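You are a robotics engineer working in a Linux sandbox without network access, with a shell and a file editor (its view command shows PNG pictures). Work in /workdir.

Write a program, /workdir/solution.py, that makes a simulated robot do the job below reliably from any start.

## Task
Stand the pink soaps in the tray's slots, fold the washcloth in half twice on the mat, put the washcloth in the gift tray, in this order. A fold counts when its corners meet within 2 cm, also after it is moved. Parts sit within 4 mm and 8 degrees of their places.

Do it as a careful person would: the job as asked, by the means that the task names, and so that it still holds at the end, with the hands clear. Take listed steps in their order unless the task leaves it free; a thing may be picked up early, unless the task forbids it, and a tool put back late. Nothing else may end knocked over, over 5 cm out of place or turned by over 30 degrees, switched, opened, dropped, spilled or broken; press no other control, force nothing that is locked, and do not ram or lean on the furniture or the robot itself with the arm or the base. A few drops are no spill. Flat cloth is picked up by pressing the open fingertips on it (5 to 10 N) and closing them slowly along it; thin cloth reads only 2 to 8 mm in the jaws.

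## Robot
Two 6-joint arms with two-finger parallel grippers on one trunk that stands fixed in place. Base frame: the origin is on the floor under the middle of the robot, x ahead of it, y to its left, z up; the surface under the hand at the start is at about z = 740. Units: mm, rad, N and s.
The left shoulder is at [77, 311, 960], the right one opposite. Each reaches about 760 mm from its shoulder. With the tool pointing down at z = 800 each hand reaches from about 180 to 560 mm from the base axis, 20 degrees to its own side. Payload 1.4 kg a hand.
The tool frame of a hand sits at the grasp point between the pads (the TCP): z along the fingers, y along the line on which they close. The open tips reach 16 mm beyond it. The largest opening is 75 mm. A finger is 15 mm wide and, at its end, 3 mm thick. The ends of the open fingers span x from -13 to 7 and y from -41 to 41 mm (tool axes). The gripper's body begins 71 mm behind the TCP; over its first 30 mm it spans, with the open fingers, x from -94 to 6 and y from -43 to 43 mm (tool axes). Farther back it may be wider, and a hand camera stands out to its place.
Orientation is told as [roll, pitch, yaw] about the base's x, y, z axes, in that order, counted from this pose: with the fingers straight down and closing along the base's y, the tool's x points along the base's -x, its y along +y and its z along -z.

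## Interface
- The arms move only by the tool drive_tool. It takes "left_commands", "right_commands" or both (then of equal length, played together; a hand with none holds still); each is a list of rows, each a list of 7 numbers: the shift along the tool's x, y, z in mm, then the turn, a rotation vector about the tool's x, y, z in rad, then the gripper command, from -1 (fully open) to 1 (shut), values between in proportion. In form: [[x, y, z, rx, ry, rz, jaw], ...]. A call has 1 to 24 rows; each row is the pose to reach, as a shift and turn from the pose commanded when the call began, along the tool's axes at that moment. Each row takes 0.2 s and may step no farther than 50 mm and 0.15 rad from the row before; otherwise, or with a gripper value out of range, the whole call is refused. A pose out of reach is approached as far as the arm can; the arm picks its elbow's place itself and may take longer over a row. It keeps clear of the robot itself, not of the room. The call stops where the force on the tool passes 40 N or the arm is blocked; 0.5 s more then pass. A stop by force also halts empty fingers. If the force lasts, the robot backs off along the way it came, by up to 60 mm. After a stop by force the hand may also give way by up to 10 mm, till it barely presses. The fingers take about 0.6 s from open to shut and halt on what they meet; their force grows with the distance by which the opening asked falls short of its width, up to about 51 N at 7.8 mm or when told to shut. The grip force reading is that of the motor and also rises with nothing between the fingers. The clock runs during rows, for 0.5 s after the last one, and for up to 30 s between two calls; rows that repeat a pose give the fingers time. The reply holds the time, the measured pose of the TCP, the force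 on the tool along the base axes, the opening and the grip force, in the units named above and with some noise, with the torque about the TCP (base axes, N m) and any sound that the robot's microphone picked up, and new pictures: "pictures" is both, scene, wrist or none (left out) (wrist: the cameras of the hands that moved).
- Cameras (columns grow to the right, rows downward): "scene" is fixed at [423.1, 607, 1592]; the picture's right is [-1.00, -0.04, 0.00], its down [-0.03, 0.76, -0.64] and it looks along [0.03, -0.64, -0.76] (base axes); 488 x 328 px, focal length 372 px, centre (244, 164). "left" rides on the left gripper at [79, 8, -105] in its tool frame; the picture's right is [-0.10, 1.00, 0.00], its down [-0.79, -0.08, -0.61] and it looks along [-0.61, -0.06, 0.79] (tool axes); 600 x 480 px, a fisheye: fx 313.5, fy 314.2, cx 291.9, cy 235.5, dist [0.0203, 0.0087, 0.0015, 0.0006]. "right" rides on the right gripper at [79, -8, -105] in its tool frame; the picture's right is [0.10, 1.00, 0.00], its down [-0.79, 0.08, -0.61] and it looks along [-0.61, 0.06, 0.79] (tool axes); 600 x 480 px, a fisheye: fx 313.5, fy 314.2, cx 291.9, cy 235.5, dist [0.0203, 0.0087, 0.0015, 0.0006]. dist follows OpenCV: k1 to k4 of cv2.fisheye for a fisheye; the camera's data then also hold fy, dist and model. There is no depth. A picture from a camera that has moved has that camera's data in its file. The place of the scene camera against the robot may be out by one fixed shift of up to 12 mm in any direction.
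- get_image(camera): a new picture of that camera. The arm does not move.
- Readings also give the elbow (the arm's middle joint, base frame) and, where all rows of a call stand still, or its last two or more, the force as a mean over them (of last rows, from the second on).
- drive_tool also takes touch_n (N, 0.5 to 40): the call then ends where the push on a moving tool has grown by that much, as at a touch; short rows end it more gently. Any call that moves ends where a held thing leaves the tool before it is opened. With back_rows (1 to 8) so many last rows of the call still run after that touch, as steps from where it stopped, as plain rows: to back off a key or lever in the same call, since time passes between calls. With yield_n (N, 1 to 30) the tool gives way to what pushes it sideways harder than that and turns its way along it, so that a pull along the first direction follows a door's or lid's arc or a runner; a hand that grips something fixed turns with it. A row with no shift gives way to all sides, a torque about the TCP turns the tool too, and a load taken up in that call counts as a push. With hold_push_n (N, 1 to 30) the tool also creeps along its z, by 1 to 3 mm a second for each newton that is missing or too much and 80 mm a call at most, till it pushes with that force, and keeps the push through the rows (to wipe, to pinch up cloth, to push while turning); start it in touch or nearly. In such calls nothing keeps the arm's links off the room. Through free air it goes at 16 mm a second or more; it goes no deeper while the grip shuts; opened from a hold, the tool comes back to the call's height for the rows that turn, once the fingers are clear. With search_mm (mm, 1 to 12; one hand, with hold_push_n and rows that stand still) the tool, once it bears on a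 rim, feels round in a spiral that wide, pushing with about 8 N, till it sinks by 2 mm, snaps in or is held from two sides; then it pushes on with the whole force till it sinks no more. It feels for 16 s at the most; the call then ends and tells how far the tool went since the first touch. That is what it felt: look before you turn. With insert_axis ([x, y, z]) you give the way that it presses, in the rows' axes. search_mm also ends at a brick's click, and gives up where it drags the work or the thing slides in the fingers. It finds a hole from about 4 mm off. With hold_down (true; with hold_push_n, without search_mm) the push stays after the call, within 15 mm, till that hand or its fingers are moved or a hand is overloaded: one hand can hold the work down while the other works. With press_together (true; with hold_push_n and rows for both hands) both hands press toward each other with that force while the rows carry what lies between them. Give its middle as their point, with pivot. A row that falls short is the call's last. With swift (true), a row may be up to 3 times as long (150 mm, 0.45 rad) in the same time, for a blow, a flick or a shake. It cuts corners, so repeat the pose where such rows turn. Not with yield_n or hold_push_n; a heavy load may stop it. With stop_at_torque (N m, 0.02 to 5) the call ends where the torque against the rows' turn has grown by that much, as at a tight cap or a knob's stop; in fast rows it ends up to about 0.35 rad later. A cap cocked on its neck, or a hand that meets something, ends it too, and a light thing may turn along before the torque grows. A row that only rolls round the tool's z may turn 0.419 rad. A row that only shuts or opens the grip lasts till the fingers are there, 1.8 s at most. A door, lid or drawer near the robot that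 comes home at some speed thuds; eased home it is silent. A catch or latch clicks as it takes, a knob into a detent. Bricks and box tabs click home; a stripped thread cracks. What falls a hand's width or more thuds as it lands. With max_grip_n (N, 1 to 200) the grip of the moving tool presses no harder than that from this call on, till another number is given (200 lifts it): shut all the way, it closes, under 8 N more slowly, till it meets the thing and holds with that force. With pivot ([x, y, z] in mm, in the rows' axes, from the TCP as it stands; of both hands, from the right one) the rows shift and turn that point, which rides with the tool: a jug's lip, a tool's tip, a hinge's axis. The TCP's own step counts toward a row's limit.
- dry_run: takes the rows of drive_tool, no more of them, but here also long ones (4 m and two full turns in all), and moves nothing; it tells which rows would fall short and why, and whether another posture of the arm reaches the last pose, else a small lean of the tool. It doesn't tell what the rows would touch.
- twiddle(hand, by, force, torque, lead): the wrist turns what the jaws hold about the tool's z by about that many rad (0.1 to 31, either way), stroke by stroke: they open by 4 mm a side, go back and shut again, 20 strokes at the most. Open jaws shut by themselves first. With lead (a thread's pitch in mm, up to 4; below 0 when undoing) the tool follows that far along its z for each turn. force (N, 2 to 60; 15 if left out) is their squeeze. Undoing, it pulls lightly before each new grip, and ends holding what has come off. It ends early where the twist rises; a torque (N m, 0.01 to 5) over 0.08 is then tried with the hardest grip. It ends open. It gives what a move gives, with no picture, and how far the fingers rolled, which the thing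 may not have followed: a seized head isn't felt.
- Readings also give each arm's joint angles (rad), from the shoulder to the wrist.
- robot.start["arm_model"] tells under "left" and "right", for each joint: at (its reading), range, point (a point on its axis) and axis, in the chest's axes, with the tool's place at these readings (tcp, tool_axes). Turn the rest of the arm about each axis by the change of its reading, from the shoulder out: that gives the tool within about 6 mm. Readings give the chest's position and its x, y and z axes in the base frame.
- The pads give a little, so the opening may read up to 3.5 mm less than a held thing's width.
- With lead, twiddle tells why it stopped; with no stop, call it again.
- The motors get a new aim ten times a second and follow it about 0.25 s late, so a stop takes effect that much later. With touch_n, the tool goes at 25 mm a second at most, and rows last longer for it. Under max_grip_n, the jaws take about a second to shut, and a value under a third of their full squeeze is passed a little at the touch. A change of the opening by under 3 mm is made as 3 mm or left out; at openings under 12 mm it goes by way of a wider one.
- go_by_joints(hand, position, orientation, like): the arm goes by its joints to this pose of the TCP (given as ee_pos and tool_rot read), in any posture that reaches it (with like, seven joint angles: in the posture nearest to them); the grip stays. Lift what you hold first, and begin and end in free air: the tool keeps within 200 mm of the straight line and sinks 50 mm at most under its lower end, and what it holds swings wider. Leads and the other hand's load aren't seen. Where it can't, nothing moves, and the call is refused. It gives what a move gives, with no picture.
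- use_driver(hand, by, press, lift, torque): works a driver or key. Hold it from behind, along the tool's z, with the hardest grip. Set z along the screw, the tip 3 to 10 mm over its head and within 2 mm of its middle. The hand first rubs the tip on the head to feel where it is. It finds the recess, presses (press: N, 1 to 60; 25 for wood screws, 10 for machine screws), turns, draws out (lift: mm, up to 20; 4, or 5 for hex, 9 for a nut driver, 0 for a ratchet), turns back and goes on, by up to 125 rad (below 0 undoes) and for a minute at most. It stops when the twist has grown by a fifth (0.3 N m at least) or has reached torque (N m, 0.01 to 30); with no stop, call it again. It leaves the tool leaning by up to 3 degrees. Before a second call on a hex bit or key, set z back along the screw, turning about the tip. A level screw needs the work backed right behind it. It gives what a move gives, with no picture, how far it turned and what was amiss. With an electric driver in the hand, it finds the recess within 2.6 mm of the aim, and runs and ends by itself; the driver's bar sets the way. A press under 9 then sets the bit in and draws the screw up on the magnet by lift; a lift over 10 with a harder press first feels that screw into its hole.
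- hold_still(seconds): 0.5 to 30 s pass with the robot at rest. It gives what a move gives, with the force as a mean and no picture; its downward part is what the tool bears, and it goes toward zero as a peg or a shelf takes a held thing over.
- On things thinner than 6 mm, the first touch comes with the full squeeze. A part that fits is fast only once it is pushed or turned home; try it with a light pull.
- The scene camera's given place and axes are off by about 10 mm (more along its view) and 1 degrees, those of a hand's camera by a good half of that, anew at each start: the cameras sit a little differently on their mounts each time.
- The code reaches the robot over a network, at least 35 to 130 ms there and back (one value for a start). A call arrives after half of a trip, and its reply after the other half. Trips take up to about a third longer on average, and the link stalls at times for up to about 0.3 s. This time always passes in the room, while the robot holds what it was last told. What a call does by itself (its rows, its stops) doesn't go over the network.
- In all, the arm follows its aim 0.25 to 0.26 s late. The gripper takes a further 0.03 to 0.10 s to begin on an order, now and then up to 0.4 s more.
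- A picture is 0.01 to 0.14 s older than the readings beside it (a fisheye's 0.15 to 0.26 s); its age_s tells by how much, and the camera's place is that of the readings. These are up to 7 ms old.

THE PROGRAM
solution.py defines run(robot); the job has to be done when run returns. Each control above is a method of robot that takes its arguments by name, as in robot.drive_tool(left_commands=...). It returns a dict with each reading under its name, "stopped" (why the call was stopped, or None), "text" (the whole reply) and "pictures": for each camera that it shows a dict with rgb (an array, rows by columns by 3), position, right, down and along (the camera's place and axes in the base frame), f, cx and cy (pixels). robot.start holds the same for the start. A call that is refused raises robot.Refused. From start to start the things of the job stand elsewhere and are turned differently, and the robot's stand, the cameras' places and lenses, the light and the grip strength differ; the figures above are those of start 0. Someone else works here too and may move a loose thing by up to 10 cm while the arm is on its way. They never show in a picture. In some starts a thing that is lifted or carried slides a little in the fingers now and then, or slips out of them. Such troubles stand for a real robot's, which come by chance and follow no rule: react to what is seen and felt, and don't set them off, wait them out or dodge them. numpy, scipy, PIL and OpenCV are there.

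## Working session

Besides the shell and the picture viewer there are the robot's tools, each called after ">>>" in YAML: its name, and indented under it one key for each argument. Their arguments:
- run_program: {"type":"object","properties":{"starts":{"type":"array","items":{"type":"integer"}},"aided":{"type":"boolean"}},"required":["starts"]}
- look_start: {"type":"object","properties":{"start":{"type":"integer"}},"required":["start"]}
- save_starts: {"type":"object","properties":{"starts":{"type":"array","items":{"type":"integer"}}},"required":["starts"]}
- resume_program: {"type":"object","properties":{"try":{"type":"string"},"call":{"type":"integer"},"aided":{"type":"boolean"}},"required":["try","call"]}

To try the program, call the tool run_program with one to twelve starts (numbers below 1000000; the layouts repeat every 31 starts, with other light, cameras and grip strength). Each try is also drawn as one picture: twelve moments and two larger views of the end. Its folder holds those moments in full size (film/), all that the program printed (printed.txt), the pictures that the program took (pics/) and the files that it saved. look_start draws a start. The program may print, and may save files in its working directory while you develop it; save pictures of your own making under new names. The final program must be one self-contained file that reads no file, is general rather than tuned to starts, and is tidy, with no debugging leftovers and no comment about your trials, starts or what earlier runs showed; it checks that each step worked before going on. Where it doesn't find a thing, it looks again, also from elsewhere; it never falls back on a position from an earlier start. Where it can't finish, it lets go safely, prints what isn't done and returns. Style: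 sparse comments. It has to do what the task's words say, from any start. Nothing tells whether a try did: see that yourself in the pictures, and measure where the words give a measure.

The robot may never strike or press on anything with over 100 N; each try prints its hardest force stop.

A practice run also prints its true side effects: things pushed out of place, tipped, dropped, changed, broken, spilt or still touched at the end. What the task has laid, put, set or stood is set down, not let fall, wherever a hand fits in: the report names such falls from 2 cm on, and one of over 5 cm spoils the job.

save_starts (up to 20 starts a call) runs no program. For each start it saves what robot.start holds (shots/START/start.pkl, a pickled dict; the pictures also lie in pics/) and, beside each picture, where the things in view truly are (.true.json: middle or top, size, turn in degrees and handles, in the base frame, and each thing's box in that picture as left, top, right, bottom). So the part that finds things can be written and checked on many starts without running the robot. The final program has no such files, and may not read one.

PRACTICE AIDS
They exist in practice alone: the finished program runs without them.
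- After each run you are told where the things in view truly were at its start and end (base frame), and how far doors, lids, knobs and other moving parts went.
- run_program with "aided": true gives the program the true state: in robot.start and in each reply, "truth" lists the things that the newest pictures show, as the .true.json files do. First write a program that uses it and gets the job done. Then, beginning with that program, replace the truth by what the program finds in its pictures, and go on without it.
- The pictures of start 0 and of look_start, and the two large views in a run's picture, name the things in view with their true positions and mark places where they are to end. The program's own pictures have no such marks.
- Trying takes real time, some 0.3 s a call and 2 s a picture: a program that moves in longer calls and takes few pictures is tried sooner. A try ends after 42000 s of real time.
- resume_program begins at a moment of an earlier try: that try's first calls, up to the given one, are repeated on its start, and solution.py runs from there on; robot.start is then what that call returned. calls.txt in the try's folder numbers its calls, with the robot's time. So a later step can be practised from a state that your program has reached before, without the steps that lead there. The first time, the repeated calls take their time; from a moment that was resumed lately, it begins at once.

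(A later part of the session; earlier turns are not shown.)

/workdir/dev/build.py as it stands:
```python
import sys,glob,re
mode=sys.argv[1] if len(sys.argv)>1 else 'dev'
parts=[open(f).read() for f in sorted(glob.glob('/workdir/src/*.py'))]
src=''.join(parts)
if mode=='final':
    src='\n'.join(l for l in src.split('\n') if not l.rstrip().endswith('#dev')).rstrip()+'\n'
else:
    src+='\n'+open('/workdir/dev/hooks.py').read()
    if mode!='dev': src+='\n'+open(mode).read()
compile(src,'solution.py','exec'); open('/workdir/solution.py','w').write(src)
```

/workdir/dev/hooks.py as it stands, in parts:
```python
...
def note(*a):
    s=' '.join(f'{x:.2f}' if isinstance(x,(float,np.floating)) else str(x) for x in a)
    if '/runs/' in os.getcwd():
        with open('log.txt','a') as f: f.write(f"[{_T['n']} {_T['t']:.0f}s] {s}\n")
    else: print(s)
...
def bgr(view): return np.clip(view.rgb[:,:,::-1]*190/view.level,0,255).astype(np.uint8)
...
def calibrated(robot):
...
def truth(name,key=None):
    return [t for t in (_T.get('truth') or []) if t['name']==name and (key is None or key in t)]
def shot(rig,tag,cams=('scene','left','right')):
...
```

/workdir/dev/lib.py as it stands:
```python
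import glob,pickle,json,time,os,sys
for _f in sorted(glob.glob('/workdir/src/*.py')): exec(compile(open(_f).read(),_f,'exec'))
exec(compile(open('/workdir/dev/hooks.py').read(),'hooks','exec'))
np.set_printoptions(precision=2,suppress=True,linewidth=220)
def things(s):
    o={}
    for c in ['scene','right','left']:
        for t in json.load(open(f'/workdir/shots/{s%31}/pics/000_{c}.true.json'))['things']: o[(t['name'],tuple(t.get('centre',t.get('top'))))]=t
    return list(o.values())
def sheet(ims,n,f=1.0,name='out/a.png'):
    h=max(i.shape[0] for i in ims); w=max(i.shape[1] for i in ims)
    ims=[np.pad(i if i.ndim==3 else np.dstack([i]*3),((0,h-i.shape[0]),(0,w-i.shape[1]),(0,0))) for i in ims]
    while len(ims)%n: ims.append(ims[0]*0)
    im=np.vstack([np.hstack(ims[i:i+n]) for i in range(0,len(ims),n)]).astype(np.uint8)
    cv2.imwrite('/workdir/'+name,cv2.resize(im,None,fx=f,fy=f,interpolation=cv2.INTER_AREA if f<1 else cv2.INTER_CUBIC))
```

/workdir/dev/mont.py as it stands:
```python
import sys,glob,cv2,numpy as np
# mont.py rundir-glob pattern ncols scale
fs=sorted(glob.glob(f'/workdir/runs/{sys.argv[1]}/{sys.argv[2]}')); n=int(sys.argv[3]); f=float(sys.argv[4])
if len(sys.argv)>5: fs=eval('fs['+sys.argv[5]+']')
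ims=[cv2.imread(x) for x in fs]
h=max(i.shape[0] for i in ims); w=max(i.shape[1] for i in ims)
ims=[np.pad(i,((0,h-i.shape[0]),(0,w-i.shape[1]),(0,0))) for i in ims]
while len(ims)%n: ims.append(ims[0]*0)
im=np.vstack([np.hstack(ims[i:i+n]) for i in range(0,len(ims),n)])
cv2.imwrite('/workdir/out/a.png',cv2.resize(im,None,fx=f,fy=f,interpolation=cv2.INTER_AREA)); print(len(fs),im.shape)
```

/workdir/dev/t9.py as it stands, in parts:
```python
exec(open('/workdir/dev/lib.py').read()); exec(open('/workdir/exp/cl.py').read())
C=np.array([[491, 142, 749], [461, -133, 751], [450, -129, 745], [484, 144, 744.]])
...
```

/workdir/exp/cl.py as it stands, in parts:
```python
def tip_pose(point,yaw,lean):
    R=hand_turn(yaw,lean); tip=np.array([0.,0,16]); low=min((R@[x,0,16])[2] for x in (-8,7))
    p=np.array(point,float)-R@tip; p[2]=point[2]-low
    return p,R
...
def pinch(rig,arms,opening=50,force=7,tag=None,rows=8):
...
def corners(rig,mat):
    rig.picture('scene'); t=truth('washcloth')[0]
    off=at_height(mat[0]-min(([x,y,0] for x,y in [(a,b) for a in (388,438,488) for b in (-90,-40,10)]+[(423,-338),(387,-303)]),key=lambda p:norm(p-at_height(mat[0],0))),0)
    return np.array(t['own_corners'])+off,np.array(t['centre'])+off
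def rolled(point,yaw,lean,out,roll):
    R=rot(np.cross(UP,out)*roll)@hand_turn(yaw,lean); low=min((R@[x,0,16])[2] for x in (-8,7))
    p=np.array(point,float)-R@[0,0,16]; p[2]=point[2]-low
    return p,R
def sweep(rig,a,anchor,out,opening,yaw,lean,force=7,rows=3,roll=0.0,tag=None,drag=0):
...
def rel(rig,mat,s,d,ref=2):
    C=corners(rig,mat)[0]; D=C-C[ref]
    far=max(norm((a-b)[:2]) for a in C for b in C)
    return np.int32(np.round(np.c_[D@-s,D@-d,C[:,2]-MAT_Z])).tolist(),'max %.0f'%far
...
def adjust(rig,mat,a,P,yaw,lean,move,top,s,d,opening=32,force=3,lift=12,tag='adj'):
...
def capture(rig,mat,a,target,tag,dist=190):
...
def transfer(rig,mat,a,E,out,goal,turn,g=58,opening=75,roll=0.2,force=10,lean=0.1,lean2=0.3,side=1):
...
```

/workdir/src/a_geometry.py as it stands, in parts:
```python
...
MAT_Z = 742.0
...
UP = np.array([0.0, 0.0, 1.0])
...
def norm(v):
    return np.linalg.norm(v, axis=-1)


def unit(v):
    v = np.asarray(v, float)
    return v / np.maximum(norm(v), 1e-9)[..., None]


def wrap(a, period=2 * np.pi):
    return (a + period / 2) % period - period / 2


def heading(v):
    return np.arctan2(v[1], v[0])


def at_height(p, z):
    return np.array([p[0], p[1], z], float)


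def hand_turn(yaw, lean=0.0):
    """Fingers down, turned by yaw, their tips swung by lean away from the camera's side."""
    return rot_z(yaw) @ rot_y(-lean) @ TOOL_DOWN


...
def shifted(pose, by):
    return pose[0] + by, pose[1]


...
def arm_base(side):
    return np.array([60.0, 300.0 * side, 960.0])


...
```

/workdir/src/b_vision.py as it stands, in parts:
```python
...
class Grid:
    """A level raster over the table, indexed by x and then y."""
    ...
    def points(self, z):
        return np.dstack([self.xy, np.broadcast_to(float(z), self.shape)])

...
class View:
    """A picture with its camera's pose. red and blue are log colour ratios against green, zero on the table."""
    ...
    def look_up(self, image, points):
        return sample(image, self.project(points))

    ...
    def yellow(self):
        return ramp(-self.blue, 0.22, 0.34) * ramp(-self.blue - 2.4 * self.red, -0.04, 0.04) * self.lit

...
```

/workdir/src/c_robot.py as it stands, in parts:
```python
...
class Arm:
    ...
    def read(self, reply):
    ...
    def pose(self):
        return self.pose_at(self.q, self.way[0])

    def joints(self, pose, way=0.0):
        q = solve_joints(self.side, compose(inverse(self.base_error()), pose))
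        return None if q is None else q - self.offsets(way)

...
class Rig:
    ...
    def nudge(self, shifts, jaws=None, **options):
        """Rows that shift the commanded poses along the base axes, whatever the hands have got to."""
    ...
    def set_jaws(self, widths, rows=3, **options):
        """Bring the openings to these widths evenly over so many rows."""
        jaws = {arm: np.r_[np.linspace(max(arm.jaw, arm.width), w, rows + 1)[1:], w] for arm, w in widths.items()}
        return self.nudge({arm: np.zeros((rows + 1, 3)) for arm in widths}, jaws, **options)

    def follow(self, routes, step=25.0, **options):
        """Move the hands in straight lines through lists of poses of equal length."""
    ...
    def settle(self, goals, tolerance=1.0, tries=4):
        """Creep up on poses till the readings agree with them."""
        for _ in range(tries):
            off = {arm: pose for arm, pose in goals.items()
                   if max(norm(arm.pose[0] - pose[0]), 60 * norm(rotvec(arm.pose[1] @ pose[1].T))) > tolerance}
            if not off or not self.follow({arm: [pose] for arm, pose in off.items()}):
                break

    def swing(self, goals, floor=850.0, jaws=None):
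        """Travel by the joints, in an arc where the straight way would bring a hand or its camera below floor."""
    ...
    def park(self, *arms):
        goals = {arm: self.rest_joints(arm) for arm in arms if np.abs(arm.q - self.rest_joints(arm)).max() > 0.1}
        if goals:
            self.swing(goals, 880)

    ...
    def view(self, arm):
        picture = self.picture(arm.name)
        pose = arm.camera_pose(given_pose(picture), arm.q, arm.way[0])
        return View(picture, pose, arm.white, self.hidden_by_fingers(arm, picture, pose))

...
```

View /workdir/out/a.png

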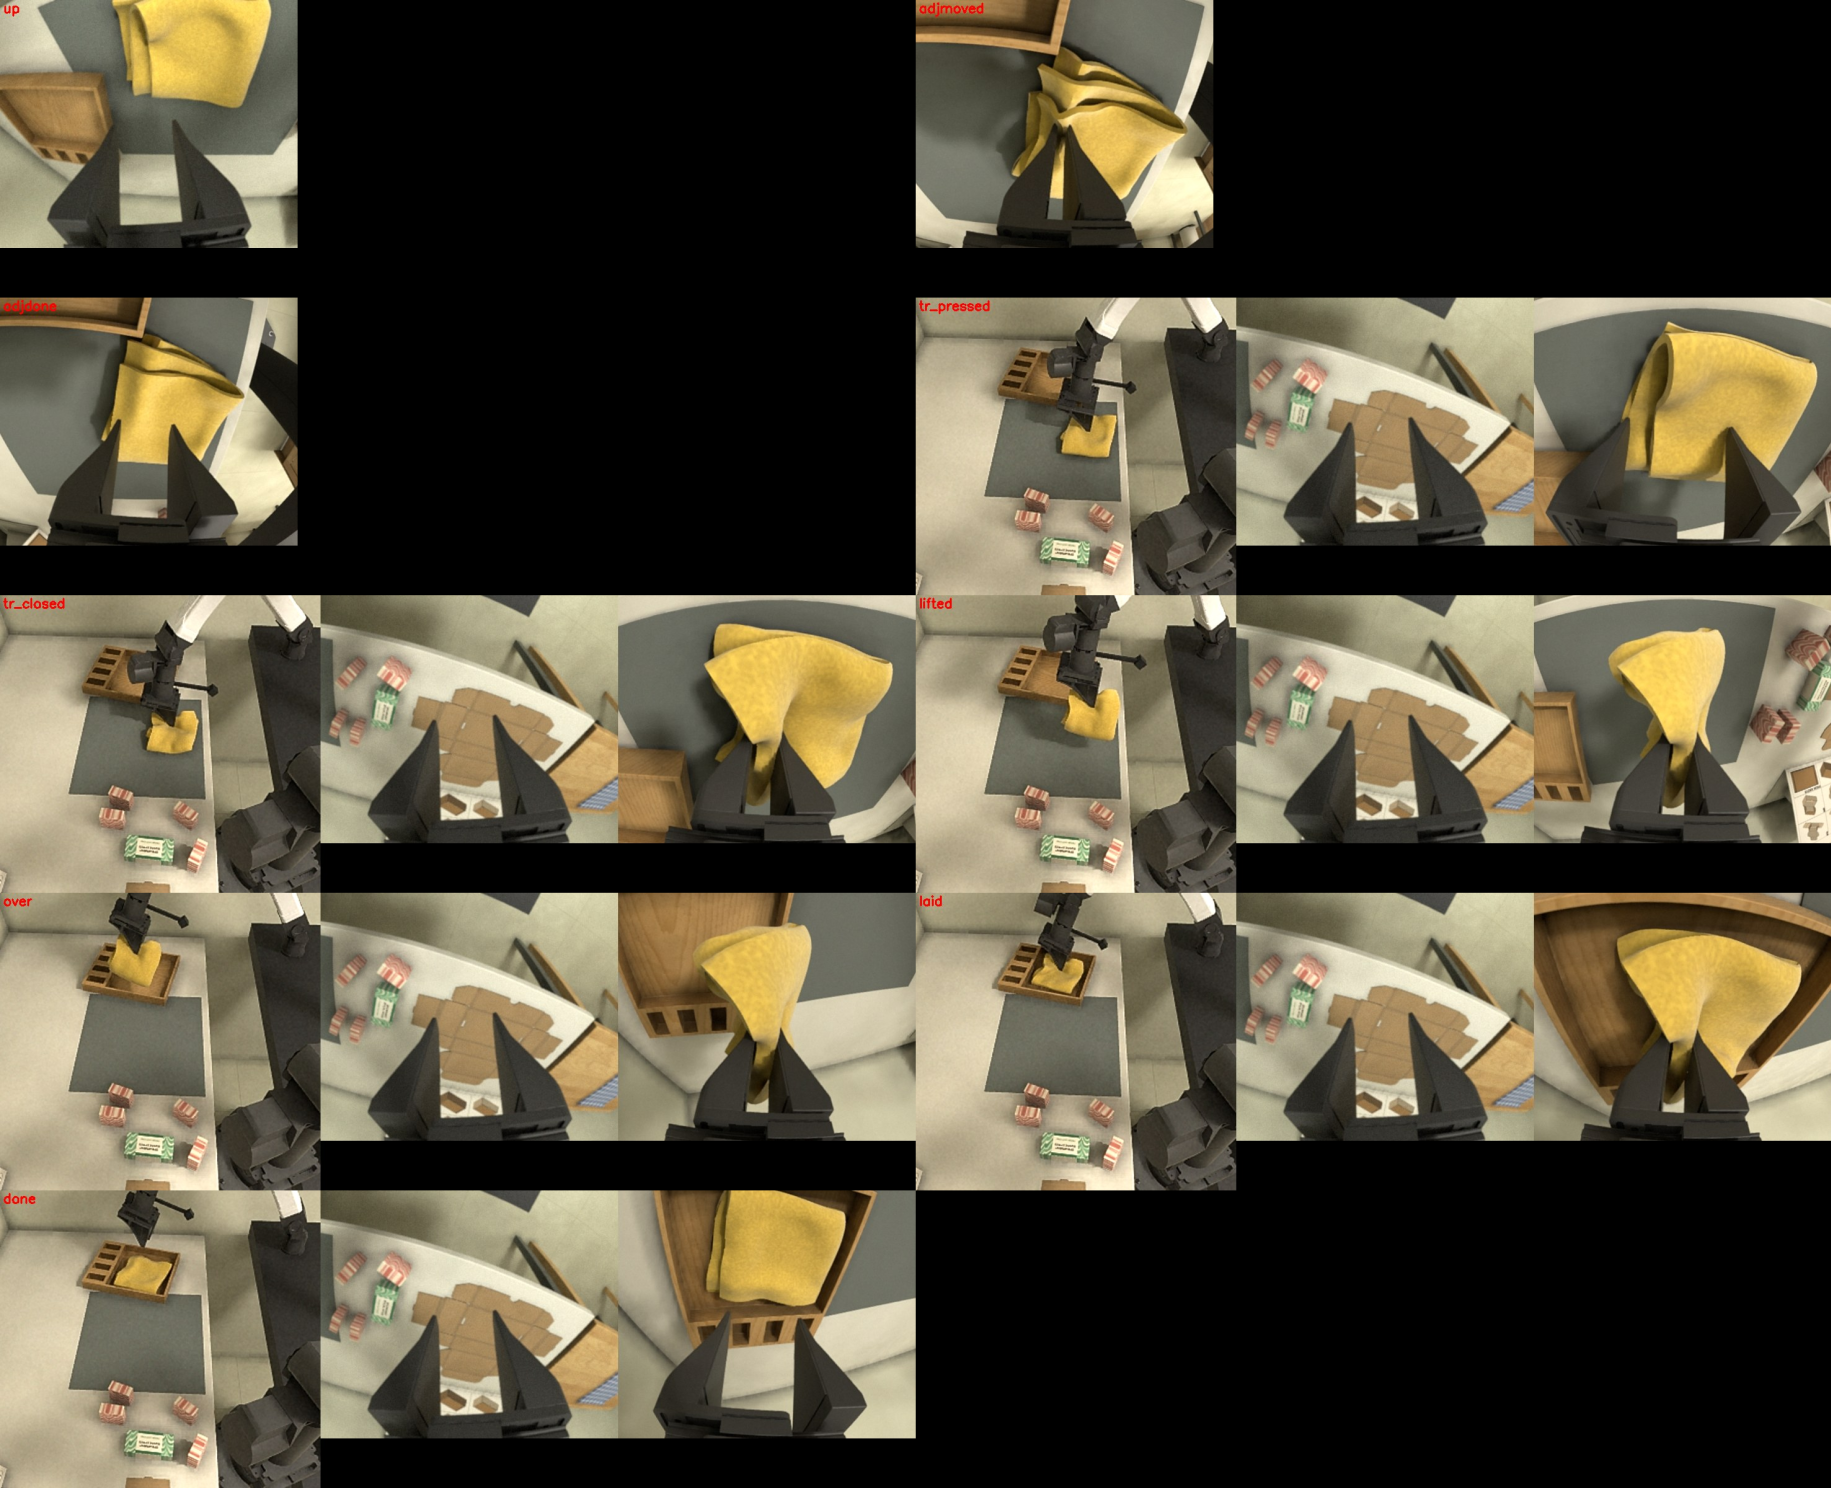

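```bash
cd /workdir
cat >> exp/cl.py <<'EOF'
def fold1(rig,mat,dl,dr,shift=38,lift=150,lay=((-5,115),(25,90),(75,50),(100,12))):
    L,R=rig.arms
    C,_=corners(rig,mat); s=unit(at_height(C[0]-C[1],0)); d=np.cross(UP,s)
    P={L:at_height(C[0]+dl*d-15*s,MAT_Z),R:at_height(C[1]+dr*d+20*s,MAT_Z)}
    yaw={a:heading(-a.side*s) for a in P}
    pinch(rig,{a:(P[a],yaw[a],0.15) for a in P},opening=45,rows=2)
    def go(pts,step=22):
        rig.follow({a:[tip_pose(P[a]+u*d+v*s+[0,0,z],yaw[a],0.25) for u,v,z in pts] for a in rig.arms},step)
    go([(0,0,90),(0,0,lift),(-15,shift,lift)]); go([(u,shift,z) for u,z in lay])
    rig.set_jaws({a:45 for a in rig.arms},1)
    rig.follow({a:[shifted(a.pose,[0,0,100])] for a in rig.arms})
    C,_=corners(rig,mat); s=unit(at_height(C[3]-C[2],0)); d=np.cross(UP,s); note('half',rel(rig,mat,s,d))
    return s,d
def carry2(rig,mat,a,s,d,E,length,g=48,short=15,lean=0.3,roll=0.14,zend=10,opening=62,wide=60):
    yaw=heading(-d)
    sweep(rig,a,E-g*s,s,opening,yaw,lean,roll=roll,force=8,drag=0); note('gripped',(E-a.pose[0]-a.pose[1]@[0,0,16])@s,rel(rig,mat,s,d))
    r=length/2-g-4; P=lambda u,z: rolled(E-u*s+[0,0,z],yaw,lean+0.1*u/250,s,roll); u=length-g-short
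    pts=[(length/2-4-r*np.cos(t),r*np.sin(t)) for t in np.radians([25,55,90,125,150])]+[(u,28),(u,zend)]
    rig.follow({a:[P(*p) for p in pts]},20); note('carried',(E-a.pose[0]-a.pose[1]@[0,0,16])@s,a.pose[0][2],rel(rig,mat,s,d)); shot(rig,'carried',(a.name,))
    w=np.linspace(8,wide,5)[1:]; rig.nudge({a:-(s+UP*np.sin(roll)*-1)*((w-8)/2)[:,None]},{a:list(w)}); note('open',rel(rig,mat,s,d)); shot(rig,'open',(a.name,))
    rig.follow({a:[shifted(a.pose,[0,0,30]-5*s),shifted(a.pose,[0,0,90]-20*s)]}); shot(rig,'up',(a.name,)); note('folded',rel(rig,mat,s,d))
EOF
cat > exp/e14.py <<'EOF'
exec(open('/workdir/exp/cl.py').read())
def run(robot):
    rig,mat=calibrated(robot); L,R=rig.arms
    s,d=fold1(rig,mat,135,127)
    rig.swing({R:R.joints((np.array([250,-260,880.]),hand_turn(0.9,0.8)))})
    C,_=corners(rig,mat)
    carry2(rig,mat,L,s,d,at_height(C[3]+62*d,MAT_Z),norm(C[3]-C[2]),short=8)
    rig.park(L); C,_=corners(rig,mat); capture(rig,mat,R,C[2]+20*s+20*d+[0,0,15],'quarter')
    off=C[2]-truth('washcloth')[0]['own_corners'][2]; lead=max((C-C[2])@-s)
    s,d=transfer(rig,mat,R,at_height(C[2]+55*d-(lead-10)*s,MAT_Z),-s,at_height(off+[500,-289,0],745),wrap(np.radians(-12-90)-heading(-s)))
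EOF
sed -i "s/roll=roll,force=force,tag='tr')/roll=roll,force=force)/; s/; shot(rig,'lifted'); note/; note/; s/; shot(rig,'over')//; s/; shot(rig,'laid')//; s/shot(rig,'done')/shot(rig,'done',(a.name,))/" exp/cl.py
python3 dev/build.py exp/e14.py; rm -f out/a.png
```

```text
(no output)
```

>>> resume_program:
  try: "010_start0"
  call: 77
  aided: true

```text
start 0: the program ran to its end; ended at 144 s after 68 calls; force stops 0; side effects: none; picture: runs/024_start0/film.png
truly, at the start (base frame, mm): gift tray middle [533.0, -296.0, 756.0], turned -12.0 degrees; guest soap middle [344.0, 283.0, 767.0], turned -115.0 degrees; guest soap middle [536.0, 206.0, 767.0], turned -7.0 degrees; guest soap middle [369.0, 190.0, 767.0], turned -35.0 degrees; guest soap middle [522.0, 152.0, 767.0], turned 161.0 degrees; washcloth middle [441.0, -27.0, 760.0], its own corners [[454.0, -25.0, 745.0], [529.0, -109.0, 745.0], [321.0, -20.0, 745.0], [446.0, 112.0, 746.0]], 40% lying open; mat top [488.0, -40.0, 742.0], turned -90.0 degrees; gift tray top [500.0, -289.0, 746.0], turned -12.0 degrees; brown mailer right front ear middle [369.0, 433.0, 741.0], turned to -0.0 degrees (shut 90.0, open 0.0); brown mailer front wall middle [368.0, 540.0, 741.0], turned to 0.0 degrees (shut 90.0, open 0.0); brown mailer right outer wall middle [447.0, 424.0, 741.0], turned to -0.0 degrees (shut 90.0, open 0.0); brown mailer right wall top middle [447.0, 393.0, 741.0], turned to -0.0 degrees (shut 90.0, open 0.0); brown mailer middle [447.0, 540.0, 741.0], turned -90.0 degrees; brown mailer right inner wall middle [447.0, 363.0, 741.0], turned to -0.0 degrees (shut 90.0, open 0.0); brown mailer left front ear middle [369.0, 647.0, 741.0], turned to -0.0 degrees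 (shut 90.0, open 0.0); banded soap bar middle [448.0, 270.0, 755.0], turned -4.0 degrees
truly, at the end (base frame, mm): gift tray middle [533.0, -296.0, 756.0], turned -12.0 degrees; guest soap middle [344.0, 283.0, 767.0], turned -115.0 degrees; guest soap middle [536.0, 206.0, 767.0], turned -7.0 degrees; guest soap middle [363.0, 192.0, 767.0], turned -35.0 degrees; guest soap middle [522.0, 152.0, 767.0], turned 161.0 degrees; washcloth middle [495.0, -280.0, 758.0], its own corners [[526.0, -363.0, 761.0], [534.0, -373.0, 752.0], [538.0, -364.0, 749.0], [512.0, -349.0, 769.0]], 28% lying open; mat top [488.0, -40.0, 742.0], turned -90.0 degrees; gift tray top [500.0, -289.0, 746.0], turned -12.0 degrees; brown mailer right inner wall middle [447.0, 363.0, 741.0], turned to -0.0 degrees (shut 90.0, open 0.0); banded soap bar middle [448.0, 270.0, 755.0], turned -4.0 degrees; brown mailer right lid wing middle [604.0, 443.0, 741.0], turned to 0.0 degrees (shut 90.0, open 0.0)
truly, parts that move: brown mailer right front ear turns from 90 (shut) to 0 (open) degrees: -0 at the start, -0 to -0 on the way, -0 at the end; brown mailer front wall turns from 90 (shut) to 0 (open) degrees: 0 at the start, 0 to 0 on the way, 0 at the end; brown mailer right outer wall turns from 90 (shut) to 0 (open) degrees: -0 at the start, -0 to -0 on the way, -0 at the end; brown mailer right wall top turns from 90 (shut) to 0 (open) degrees: -0 at the start, -0 to -0 on the way, -0 at the end; brown mailer right inner wall turns from 90 (shut) to 0 (open) degrees: -0 at the start, -0 to -0 on the way, -0 at the end; brown mailer left front ear turns from 90 (shut) to 0 (open) degrees: -0 at the start, -0 to -0 on the way, -0 at the end; brown mailer right back ear turns from 90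 (shut) to 0 (open) degrees: 0 at the start, 0 to 0 on the way, 0 at the end; brown mailer right lid wing turns from 90 (shut) to 0 (open) degrees: 0 at the start, 0 to 0 on the way, 0 at the end
```

```bash
cd /workdir && ls -d runs/02*; grep -v "('l'" runs/024*/log.txt; python3 dev/mont.py '024*' 'd*.jpg' 4 0.7
```

```text
runs/020_start0
runs/021_start0
runs/022_start0
runs/023_start0
runs/024_start0
[10 77s]   ! ['stopped in row 2 (right hand): the held thing left the tool; the commanded pose is now the measured one']
[10 77s] grip [(13.7, 0.4), (13.0, 0.5)]
[13 80s] grip [(3.8, 51.5), (5.2, 6.9)]
[19 88s] half ([[-266, 13, 6], [11, 0, 8], [0, 0, 5], [-274, 0, 3]], 'max 285')
[27 101s] grip 7.80 34.50
[29 102s] gripped 43.01 ([[-265, 4, 12], [6, 1, 10], [0, 0, 5], [-266, -13, 12]], 'max 272')
[31 105s] carried 222.76 776.07 ([[-66, -8, 45], [6, 1, 10], [0, 0, 5], [-73, -27, 40]], 'max 84')
[34 107s] open ([[4, -11, 17], [6, 1, 10], [0, 0, 5], [-16, -24, 22]], 'max 33')
[38 108s] folded ([[4, -11, 17], [6, 1, 10], [0, 0, 5], [-15, -23, 22]], 'max 32')
[56 130s] grip 12.80 47.50
[58 131s] gripped ([[-13, -6, 29], [-6, 2, 28], [0, 0, 17], [-22, -16, 55]], 'max 27')
[60 134s] 12.20 ([[-11, -9, 158], [-5, 0, 156], [0, 0, 143], [-19, -21, 184]], 'max 28')
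[63 140s] 12.00 ([[-12, -8, 45], [-6, 1, 44], [0, 0, 31], [-20, -26, 68]], 'max 33')
[65 142s] open ([[-6, -9, 39], [-2, 0, 35], [0, 0, 16], [-18, -28, 56]], 'max 34')
[68 144s] done ([[2, -12, 19], [10, -2, 10], [0, 0, 7], [-9, -29, 27]], 'max 33')
4 (480, 1920, 3)
```

View /workdir/out/a.png

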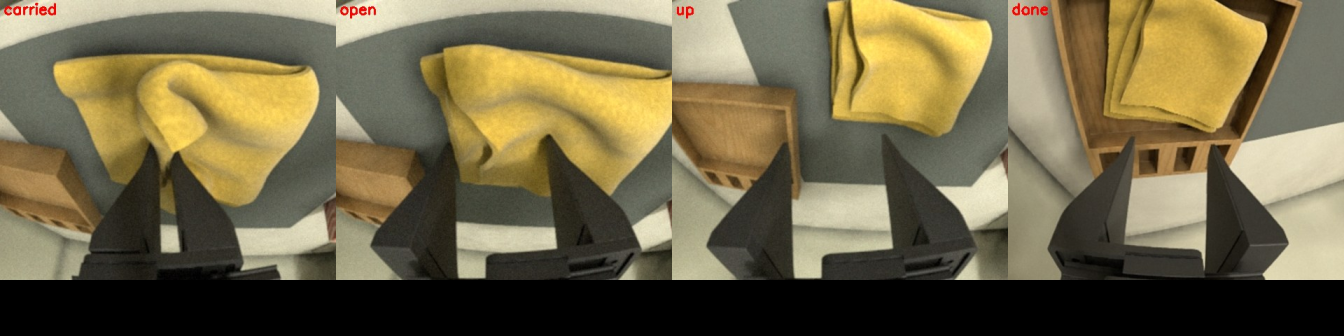

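```bash
cd /workdir
cat > dev/st.py <<'EOF'
exec(open('/workdir/dev/lib.py').read())
def texture(view):
    g=np.log(view.grey+2); h=cv2.GaussianBlur(g,(0,0),0.7)-cv2.GaussianBlur(g,(0,0),2.5)
    return (h/np.sqrt(cv2.GaussianBlur(h*h,(0,0),2.0)+0.004**2)).astype(np.float32)
def relief(views,grid,heights,window=2.2):
    layers=[np.dstack([texture(v)*v.open,v.open,v.yellow()*v.open]) for v in views]
    costs=[]
    for z in heights:
        pts=grid.points(z); S=np.array([v.look_up(l,pts) for v,l in zip(views,layers)])
        t,o,y=S[...,0],S[...,1],S[...,2]
        blur=lambda x: cv2.GaussianBlur(x,(0,0),window/grid.step)
        n=o.sum(0); energy=(t*t).sum(0)
        ncc=blur(t.sum(0)**2-energy)/(blur(energy*np.maximum(n-1,0))+0.3)
        frac=y.sum(0)/np.maximum(n,1)
        costs.append(ncc-1.0*(1-frac))
    costs=np.array(costs); best=costs.argmax(0)
    return heights[best],costs.max(0),costs
if __name__=='__main__':
    ims=[]
    for f in sys.argv[1:]:
        out,C,target=pickle.load(open(glob.glob(f)[0],'rb'))
        views=[View(*o) for o in out]; grid=Grid(target,np.array([75,75]),0.6); t0=time.time()
        H,Q,_=relief(views,grid,np.arange(743,790,1.0)); print(time.time()-t0)
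        im=cv2.applyColorMap(np.uint8(np.clip((H-742)*6,0,255)),cv2.COLORMAP_TURBO); im[Q<0.2]=0
        k=2; im=cv2.resize(im,None,fx=k,fy=k,interpolation=cv2.INTER_NEAREST)
        for i,c in enumerate(C):
            p=np.int32((c[:2]-grid.origin)/grid.step*k)[::-1]; cv2.circle(im,tuple(map(int,p)),4,(255,255,255),1); cv2.putText(im,str(i),tuple(map(int,p+6)),0,0.5,(255,255,255))
        v=views[0]; o=cv2.resize(v.look_up(bgr(v),grid.points(target[2]+5)),None,fx=k,fy=k)
        ims.append(np.vstack([im,o]))
    sheet(ims,len(ims),0.75)
EOF
python3 dev/st.py 'runs/023*/k*half_r*' 'runs/023*/k*half_l*' 'runs/023*/k*quarter.*' 'runs/024*/k*quarter.*' 'runs/023*/k*tray*'
```

```text
0.8985481262207031
0.8328747749328613
0.8828198909759521
0.9411137104034424
0.9152944087982178
```

View /workdir/out/a.png

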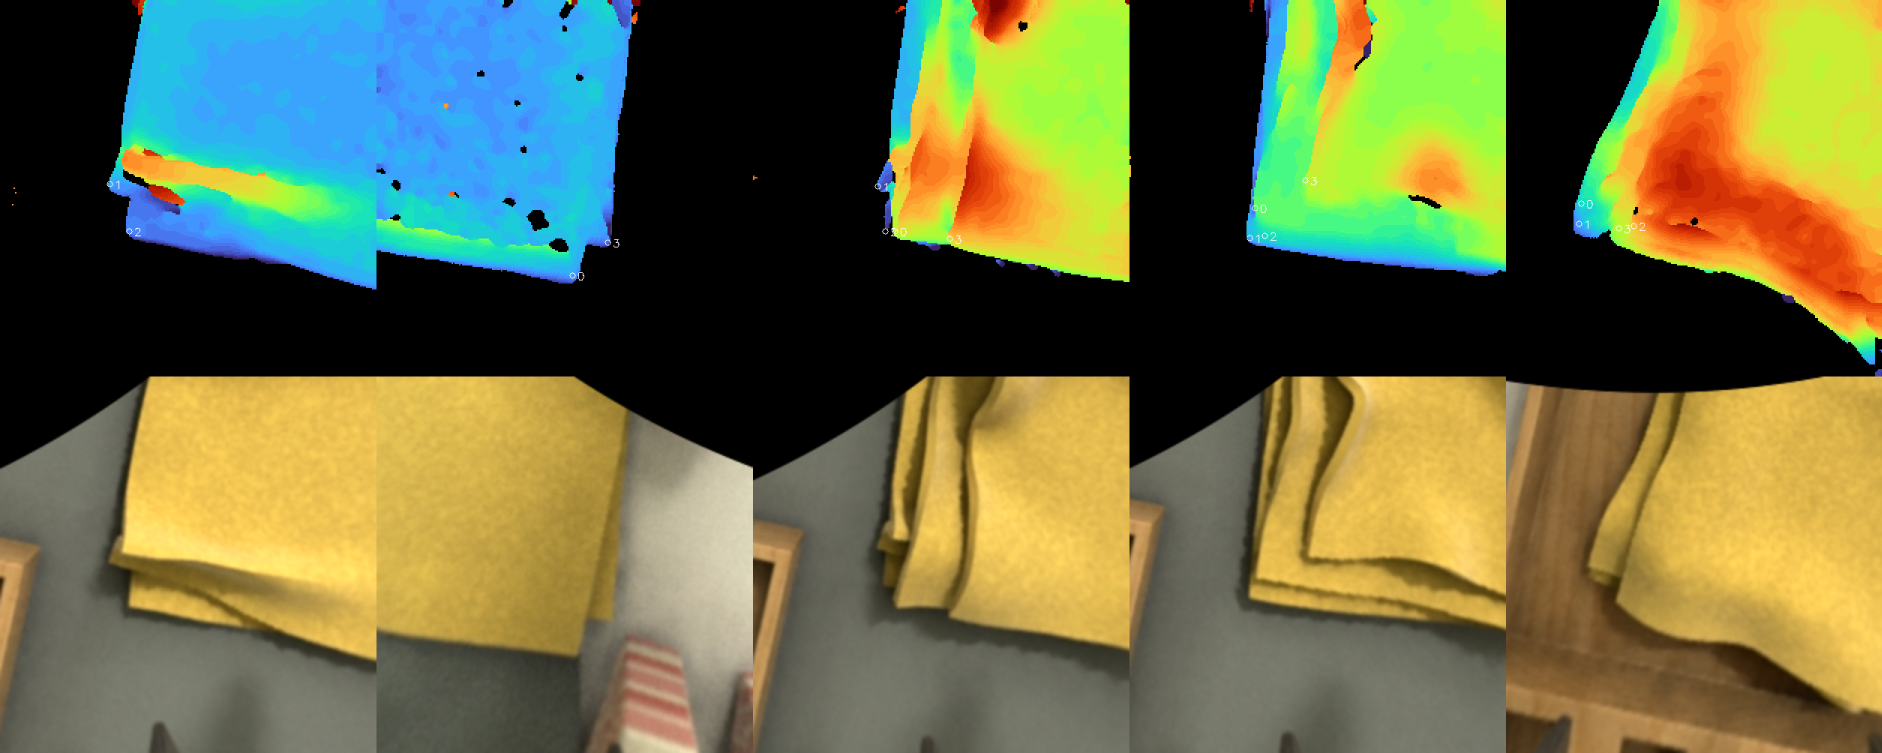

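```bash
cd /workdir
cat > exp/e15.py <<'EOF'
exec(open('/workdir/exp/cl.py').read())
def pull(rig,mat,a,s,d,top,extra=10):
    C,_=corners(rig,mat); miss=at_height(C[2]-C[3],0); u=unit(unit(miss)*0.5-s-0.3*d); P=C[3]+26*s+26*d
    yaw=heading(-u); yaw=min((wrap(yaw+k*np.pi) for k in (0,1)),key=lambda y:abs(wrap(y-heading(P-arm_base(a.side)))))
    adjust(rig,mat,a,P,yaw,0.15,miss+extra*u,top,s,d,opening=30,lift=14)
def run(robot):
    rig,mat=calibrated(robot); L,R=rig.arms
    C,_=corners(rig,mat); s=unit([0.125,0.992,0]); d=np.cross(UP,s); note(rel(rig,mat,s,d)); rig.park(L)
    pull(rig,mat,R,s,d,MAT_Z+22,6)
    C,_=corners(rig,mat); capture(rig,mat,R,C[2]+40*s+40*d+[0,0,15],'quarter')
    off=C[2]-truth('washcloth')[0]['own_corners'][2]; lead=max((C-C[2])@-s)
    s,d=transfer(rig,mat,R,at_height(C[2]+55*d-(lead-10)*s,MAT_Z),-s,at_height(off+[500,-289,0],745),wrap(np.radians(-12-90)-heading(-s)))
    pull(rig,mat,R,s,d,745+22,6)
    C,_=corners(rig,mat); capture(rig,mat,R,C[2]+40*s+40*d+[0,0,15],'tray')
EOF
python3 dev/build.py exp/e15.py; rm -f out/a.png; sed -n '113,117p' runs/024_start0/calls.txt | cut -c1-150
```

```text
113 108.4 s drive_tool
114 108.5 s get_image
115 108.6 s get_image
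116 113.0 s drive_tool
117 113.0 s get_image
```

>>> resume_program:
  try: "024_start0"
  call: 115
  aided: true

```text
start 0: the program ran to its end; ended at 192 s after 76 calls; force stops 0; side effects: none; picture: runs/025_start0/film.png
truly, at the start (base frame, mm): gift tray middle [533.0, -296.0, 756.0], turned -12.0 degrees; guest soap middle [344.0, 283.0, 767.0], turned -115.0 degrees; guest soap middle [536.0, 206.0, 767.0], turned -7.0 degrees; guest soap middle [369.0, 190.0, 767.0], turned -35.0 degrees; guest soap middle [522.0, 152.0, 767.0], turned 161.0 degrees; washcloth middle [441.0, -27.0, 760.0], its own corners [[454.0, -25.0, 745.0], [529.0, -109.0, 745.0], [321.0, -20.0, 745.0], [446.0, 112.0, 746.0]], 40% lying open; mat top [488.0, -40.0, 742.0], turned -90.0 degrees; gift tray top [500.0, -289.0, 746.0], turned -12.0 degrees; brown mailer right front ear middle [369.0, 433.0, 741.0], turned to -0.0 degrees (shut 90.0, open 0.0); brown mailer front wall middle [368.0, 540.0, 741.0], turned to 0.0 degrees (shut 90.0, open 0.0); brown mailer right outer wall middle [447.0, 424.0, 741.0], turned to -0.0 degrees (shut 90.0, open 0.0); brown mailer right wall top middle [447.0, 393.0, 741.0], turned to -0.0 degrees (shut 90.0, open 0.0); brown mailer middle [447.0, 540.0, 741.0], turned -90.0 degrees; brown mailer right inner wall middle [447.0, 363.0, 741.0], turned to -0.0 degrees (shut 90.0, open 0.0); brown mailer left front ear middle [369.0, 647.0, 741.0], turned to -0.0 degrees (shut 90.0, open 0.0); banded soap bar middle [448.0, 270.0, 755.0], turned -4.0 degrees
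truly, at the end (base frame, mm): gift tray middle [533.0, -296.0, 756.0], turned -12.0 degrees; guest soap middle [344.0, 283.0, 767.0], turned -115.0 degrees; guest soap middle [536.0, 206.0, 767.0], turned -7.0 degrees; guest soap middle [363.0, 192.0, 767.0], turned -35.0 degrees; guest soap middle [522.0, 152.0, 767.0], turned 161.0 degrees; washcloth middle [489.0, -279.0, 758.0], its own corners [[522.0, -364.0, 760.0], [532.0, -372.0, 752.0], [537.0, -362.0, 749.0], [504.0, -348.0, 769.0]], 28% lying open; mat top [488.0, -40.0, 742.0], turned -90.0 degrees; gift tray top [500.0, -289.0, 746.0], turned -12.0 degrees; brown mailer right inner wall middle [447.0, 363.0, 741.0], turned to -0.0 degrees (shut 90.0, open 0.0); banded soap bar middle [448.0, 270.0, 755.0], turned -4.0 degrees
truly, parts that move: brown mailer right front ear turns from 90 (shut) to 0 (open) degrees: -0 at the start, -0 to -0 on the way, -0 at the end; brown mailer front wall turns from 90 (shut) to 0 (open) degrees: 0 at the start, 0 to 0 on the way, 0 at the end; brown mailer right outer wall turns from 90 (shut) to 0 (open) degrees: -0 at the start, -0 to -0 on the way, -0 at the end; brown mailer right wall top turns from 90 (shut) to 0 (open) degrees: -0 at the start, -0 to -0 on the way, -0 at the end; brown mailer right inner wall turns from 90 (shut) to 0 (open) degrees: -0 at the start, -0 to -0 on the way, -0 at the end; brown mailer left front ear turns from 90 (shut) to 0 (open) degrees: -0 at the start, -0 to -0 on the way, -0 at the end; brown mailer right back ear turns from 90 (shut) to 0 (open) degrees: 0 at the start, 0 to 0 on the way, 0 at the end; brown mailer right lid wing turns from 90 (shut) to 0 (open) degrees: 0 at the start, 0 to 0 on the way, 0 at the end
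```

```bash
cd /workdir && grep -v "('l'" runs/025*/log.txt; python3 dev/mont.py '025*' 'd*.jpg' 5 0.7
```

```text
[5 0s] ([[5, -10, 17], [6, 2, 10], [0, 0, 5], [-13, -24, 22]], 'max 32')
[11 119s] pressed [ 1.46  0.72 -6.85] ([[5, -10, 16], [6, 2, 10], [0, 0, 4], [-15, -24, 23]], 'max 33')
[13 135s] closed 0.80 0.30 [ 1.64  0.49 -8.68] ([[5, -10, 17], [6, 1, 10], [0, 0, 5], [-14, -25, 22]], 'max 33')
[15 137s] moved 0.80 [ 25.18 -22.77   3.76] ([[5, -9, 17], [6, 2, 10], [0, 0, 5], [-12, -24, 22]], 'max 31')
[19 139s] done ([[5, -9, 17], [6, 2, 10], [0, 0, 5], [-12, -24, 22]], 'max 31')
[37 157s] grip 12.20 49.70
[39 157s] gripped ([[-10, -4, 30], [-4, 3, 25], [0, 0, 16], [-19, -26, 57]], 'max 32')
[41 160s] 11.50 ([[-12, -4, 158], [-9, 5, 152], [0, 0, 142], [-19, -27, 186]], 'max 33')
[44 166s] 11.50 ([[-13, -5, 47], [-9, 3, 44], [0, 0, 32], [-21, -31, 70]], 'max 37')
[46 168s] open ([[-7, -6, 42], [-3, 3, 37], [0, 0, 10], [-19, -31, 53]], 'max 37')
[49 170s] done ([[5, -14, 18], [11, -3, 10], [0, 0, 7], [-7, -34, 27]], 'max 36')
[55 175s] pressed [-0.01  0.71 -6.28] ([[5, -14, 18], [11, -4, 10], [0, 0, 7], [-8, -35, 27]], 'max 37')
[57 177s] closed 0.00 40.20 [-0.36  1.09 -8.59] ([[5, -15, 18], [11, -4, 10], [0, 0, 7], [-6, -38, 26]], 'max 39')
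[59 180s] moved 0.00 [ 34.95 -20.42   2.25] ([[5, -14, 18], [11, -3, 10], [0, 0, 7], [-7, -35, 27]], 'max 37')
[63 182s] done ([[5, -14, 18], [11, -3, 10], [0, 0, 7], [-7, -35, 27]], 'max 37')
5 (480, 2400, 3)
```

View /workdir/out/a.png

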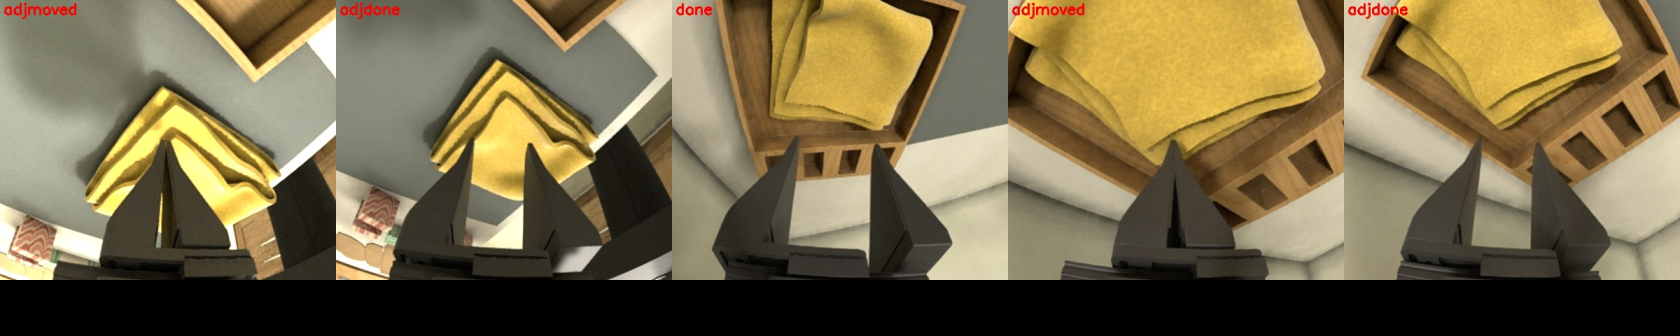

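```bash
cd /workdir && cat >> exp/cl.py <<'EOF'
def tug(rig,mat,a,P,yaw,lean,move,top,s,d,opening=34,forces=(5,7,9),lift=14,tag='tug',drop=6):
    p=tip_pose(at_height(P,top),yaw,lean)
    rig.swing({a:a.joints(shifted(p,[0,0,60]))},850,{a:opening})
    for force in forces:
        a.jaw=opening
        rig.follow({a:[shifted(p,[0,0,14])]}); rig.settle({a:shifted(p,[0,0,14])},2,1)
        rig.follow({a:[shifted(p,[0,0,-force/0.45])]}); note('pressed',force,a.pose[0]-p[0],a.force)
        r=rig.nudge({a:np.zeros((4,3))},{a:[opening/2+5,10,0,0]})
        if r['stopped']: r=rig.nudge({a:np.zeros((2,3))},{a:[0,0]})
        note('closed',a.width,r[a.name+'_gripper_force'],a.pose[0]-p[0],rel(rig,mat,s,d))
        p0=at_height(a.pose[0],p[0][2]),p[1]
        rig.follow({a:[shifted(p0,[0,0,lift])]}); note('lifted',a.width)
        if a.width>2: break
    rig.follow({a:[shifted(p0,move+[0,0,lift]),shifted(p0,move+[0,0,drop])]},10); note('moved',a.width,a.pose[0]-p0[0],rel(rig,mat,s,d)); shot(rig,tag+'moved',(a.name,))
    rig.set_jaws({a:opening+5},1)
    rig.follow({a:[shifted(p0,move+[0,0,60])]}); note('done',rel(rig,mat,s,d)); shot(rig,tag+'done',(a.name,))
EOF
sed -i 's/adjust(rig,mat,a,P,yaw,0.15,miss+extra\*u,top,s,d,opening=30,lift=14)/tug(rig,mat,a,P,yaw,0.15,miss+extra*u,top,s,d)/' exp/e15.py; python3 dev/build.py exp/e15.py; rm -f out/a.png
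```

```text
(no output)
```

>>> resume_program:
  try: "024_start0"
  call: 115
  aided: true

```text
start 0: the program ran to its end; ended at 186 s after 77 calls; force stops 0; side effects: none; picture: runs/026_start0/film.png
truly, at the start (base frame, mm): gift tray middle [533.0, -296.0, 756.0], turned -12.0 degrees; guest soap middle [344.0, 283.0, 767.0], turned -115.0 degrees; guest soap middle [536.0, 206.0, 767.0], turned -7.0 degrees; guest soap middle [369.0, 190.0, 767.0], turned -35.0 degrees; guest soap middle [522.0, 152.0, 767.0], turned 161.0 degrees; washcloth middle [441.0, -27.0, 760.0], its own corners [[454.0, -25.0, 745.0], [529.0, -109.0, 745.0], [321.0, -20.0, 745.0], [446.0, 112.0, 746.0]], 40% lying open; mat top [488.0, -40.0, 742.0], turned -90.0 degrees; gift tray top [500.0, -289.0, 746.0], turned -12.0 degrees; brown mailer right front ear middle [369.0, 433.0, 741.0], turned to -0.0 degrees (shut 90.0, open 0.0); brown mailer front wall middle [368.0, 540.0, 741.0], turned to 0.0 degrees (shut 90.0, open 0.0); brown mailer right outer wall middle [447.0, 424.0, 741.0], turned to -0.0 degrees (shut 90.0, open 0.0); brown mailer right wall top middle [447.0, 393.0, 741.0], turned to -0.0 degrees (shut 90.0, open 0.0); brown mailer middle [447.0, 540.0, 741.0], turned -90.0 degrees; brown mailer right inner wall middle [447.0, 363.0, 741.0], turned to -0.0 degrees (shut 90.0, open 0.0); brown mailer left front ear middle [369.0, 647.0, 741.0], turned to -0.0 degrees (shut 90.0, open 0.0); banded soap bar middle [448.0, 270.0, 755.0], turned -4.0 degrees
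truly, at the end (base frame, mm): gift tray middle [533.0, -296.0, 756.0], turned -12.0 degrees; guest soap middle [344.0, 283.0, 767.0], turned -115.0 degrees; guest soap middle [536.0, 206.0, 767.0], turned -7.0 degrees; guest soap middle [363.0, 192.0, 767.0], turned -35.0 degrees; guest soap middle [522.0, 152.0, 767.0], turned 161.0 degrees; washcloth middle [490.0, -278.0, 759.0], its own corners [[530.0, -356.0, 760.0], [532.0, -366.0, 754.0], [536.0, -356.0, 749.0], [519.0, -345.0, 768.0]], 26% lying open; mat top [488.0, -40.0, 742.0], turned -90.0 degrees; gift tray top [500.0, -289.0, 746.0], turned -12.0 degrees; brown mailer right inner wall middle [447.0, 363.0, 741.0], turned to -0.0 degrees (shut 90.0, open 0.0); banded soap bar middle [448.0, 270.0, 755.0], turned -4.0 degrees; brown mailer right lid wing middle [604.0, 443.0, 741.0], turned to 0.0 degrees (shut 90.0, open 0.0)
truly, parts that move: brown mailer right front ear turns from 90 (shut) to 0 (open) degrees: -0 at the start, -0 to -0 on the way, -0 at the end; brown mailer front wall turns from 90 (shut) to 0 (open) degrees: 0 at the start, 0 to 0 on the way, 0 at the end; brown mailer right outer wall turns from 90 (shut) to 0 (open) degrees: -0 at the start, -0 to -0 on the way, -0 at the end; brown mailer right wall top turns from 90 (shut) to 0 (open) degrees: -0 at the start, -0 to -0 on the way, -0 at the end; brown mailer right inner wall turns from 90 (shut) to 0 (open) degrees: -0 at the start, -0 to -0 on the way, -0 at the end; brown mailer left front ear turns from 90 (shut) to 0 (open) degrees: -0 at the start, -0 to -0 on the way, -0 at the end; brown mailer back wall turns from 90 (shut) to 0 (open) degrees: -0 at the start, -0 to -0 on the way, -0 at the end; brown mailer left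 outer wall turns from 90 (shut) to 0 (open) degrees: -0 at the start, -0 to -0 on the way, -0 at the end
```

```bash
cd /workdir && grep -v "('l'" runs/026*/log.txt; python3 dev/mont.py '026*' 'd*.jpg' 5 0.7
```

```text
[5 0s] ([[5, -10, 17], [6, 2, 10], [0, 0, 5], [-13, -24, 22]], 'max 32')
[11 120s] pressed 5 [-0.85  1.39 -9.17] [-0.2 -0.4  3.8]
[13 122s] closed 3.10 51.20 [-0.52  1.58 -9.8 ] ([[2, -6, 18], [6, 2, 10], [0, 0, 4], [-27, -20, 23]], 'max 39')
[14 123s] lifted 3.10
[16 124s] moved 3.10 [ 24.27 -19.9    7.55] ([[3, -4, 17], [6, 2, 9], [0, 0, 3], [-12, 6, 20]], 'max 18')
[20 127s] done ([[3, -4, 17], [6, 2, 9], [0, 0, 4], [-8, -2, 28]], 'max 14')
[39 145s] grip 13.70 47.80
[41 146s] gripped ([[-8, 2, 27], [1, 5, 13], [0, 0, 8], [-12, 13, 62]], 'max 17')
[43 148s] 12.60 ([[-6, 1, 159], [1, 5, 144], [0, 0, 138], [-7, 11, 193]], 'max 13')
[46 154s] 12.40 ([[-5, -3, 45], [2, 4, 31], [0, 0, 24], [-7, 0, 81]], 'max 10')
[48 161s] open ([[0, -3, 36], [8, -2, 25], [0, 0, 20], [-5, 6, 49]], 'max 16')
[51 163s] done ([[0, -2, 18], [11, -2, 12], [0, 0, 7], [-9, 6, 26]], 'max 21')
[55 169s] pressed 5 [ 0.74 -0.11 -8.01] [3.2 0.8 2.1]
[57 171s] closed 3.80 51.10 [  0.07  -1.37 -10.04] ([[-1, -6, 20], [10, -2, 13], [0, 0, 6], [-14, -6, 24]], 'max 24')
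[58 172s] lifted 3.80
[60 173s] moved 3.80 [ -6.78 -13.45  10.48] ([[1, -6, 18], [11, -2, 12], [0, 0, 7], [3, -12, 29]], 'max 12')
[64 176s] done ([[1, -6, 18], [11, -2, 12], [0, 0, 7], [-7, -19, 26]], 'max 25')
5 (480, 2400, 3)
```

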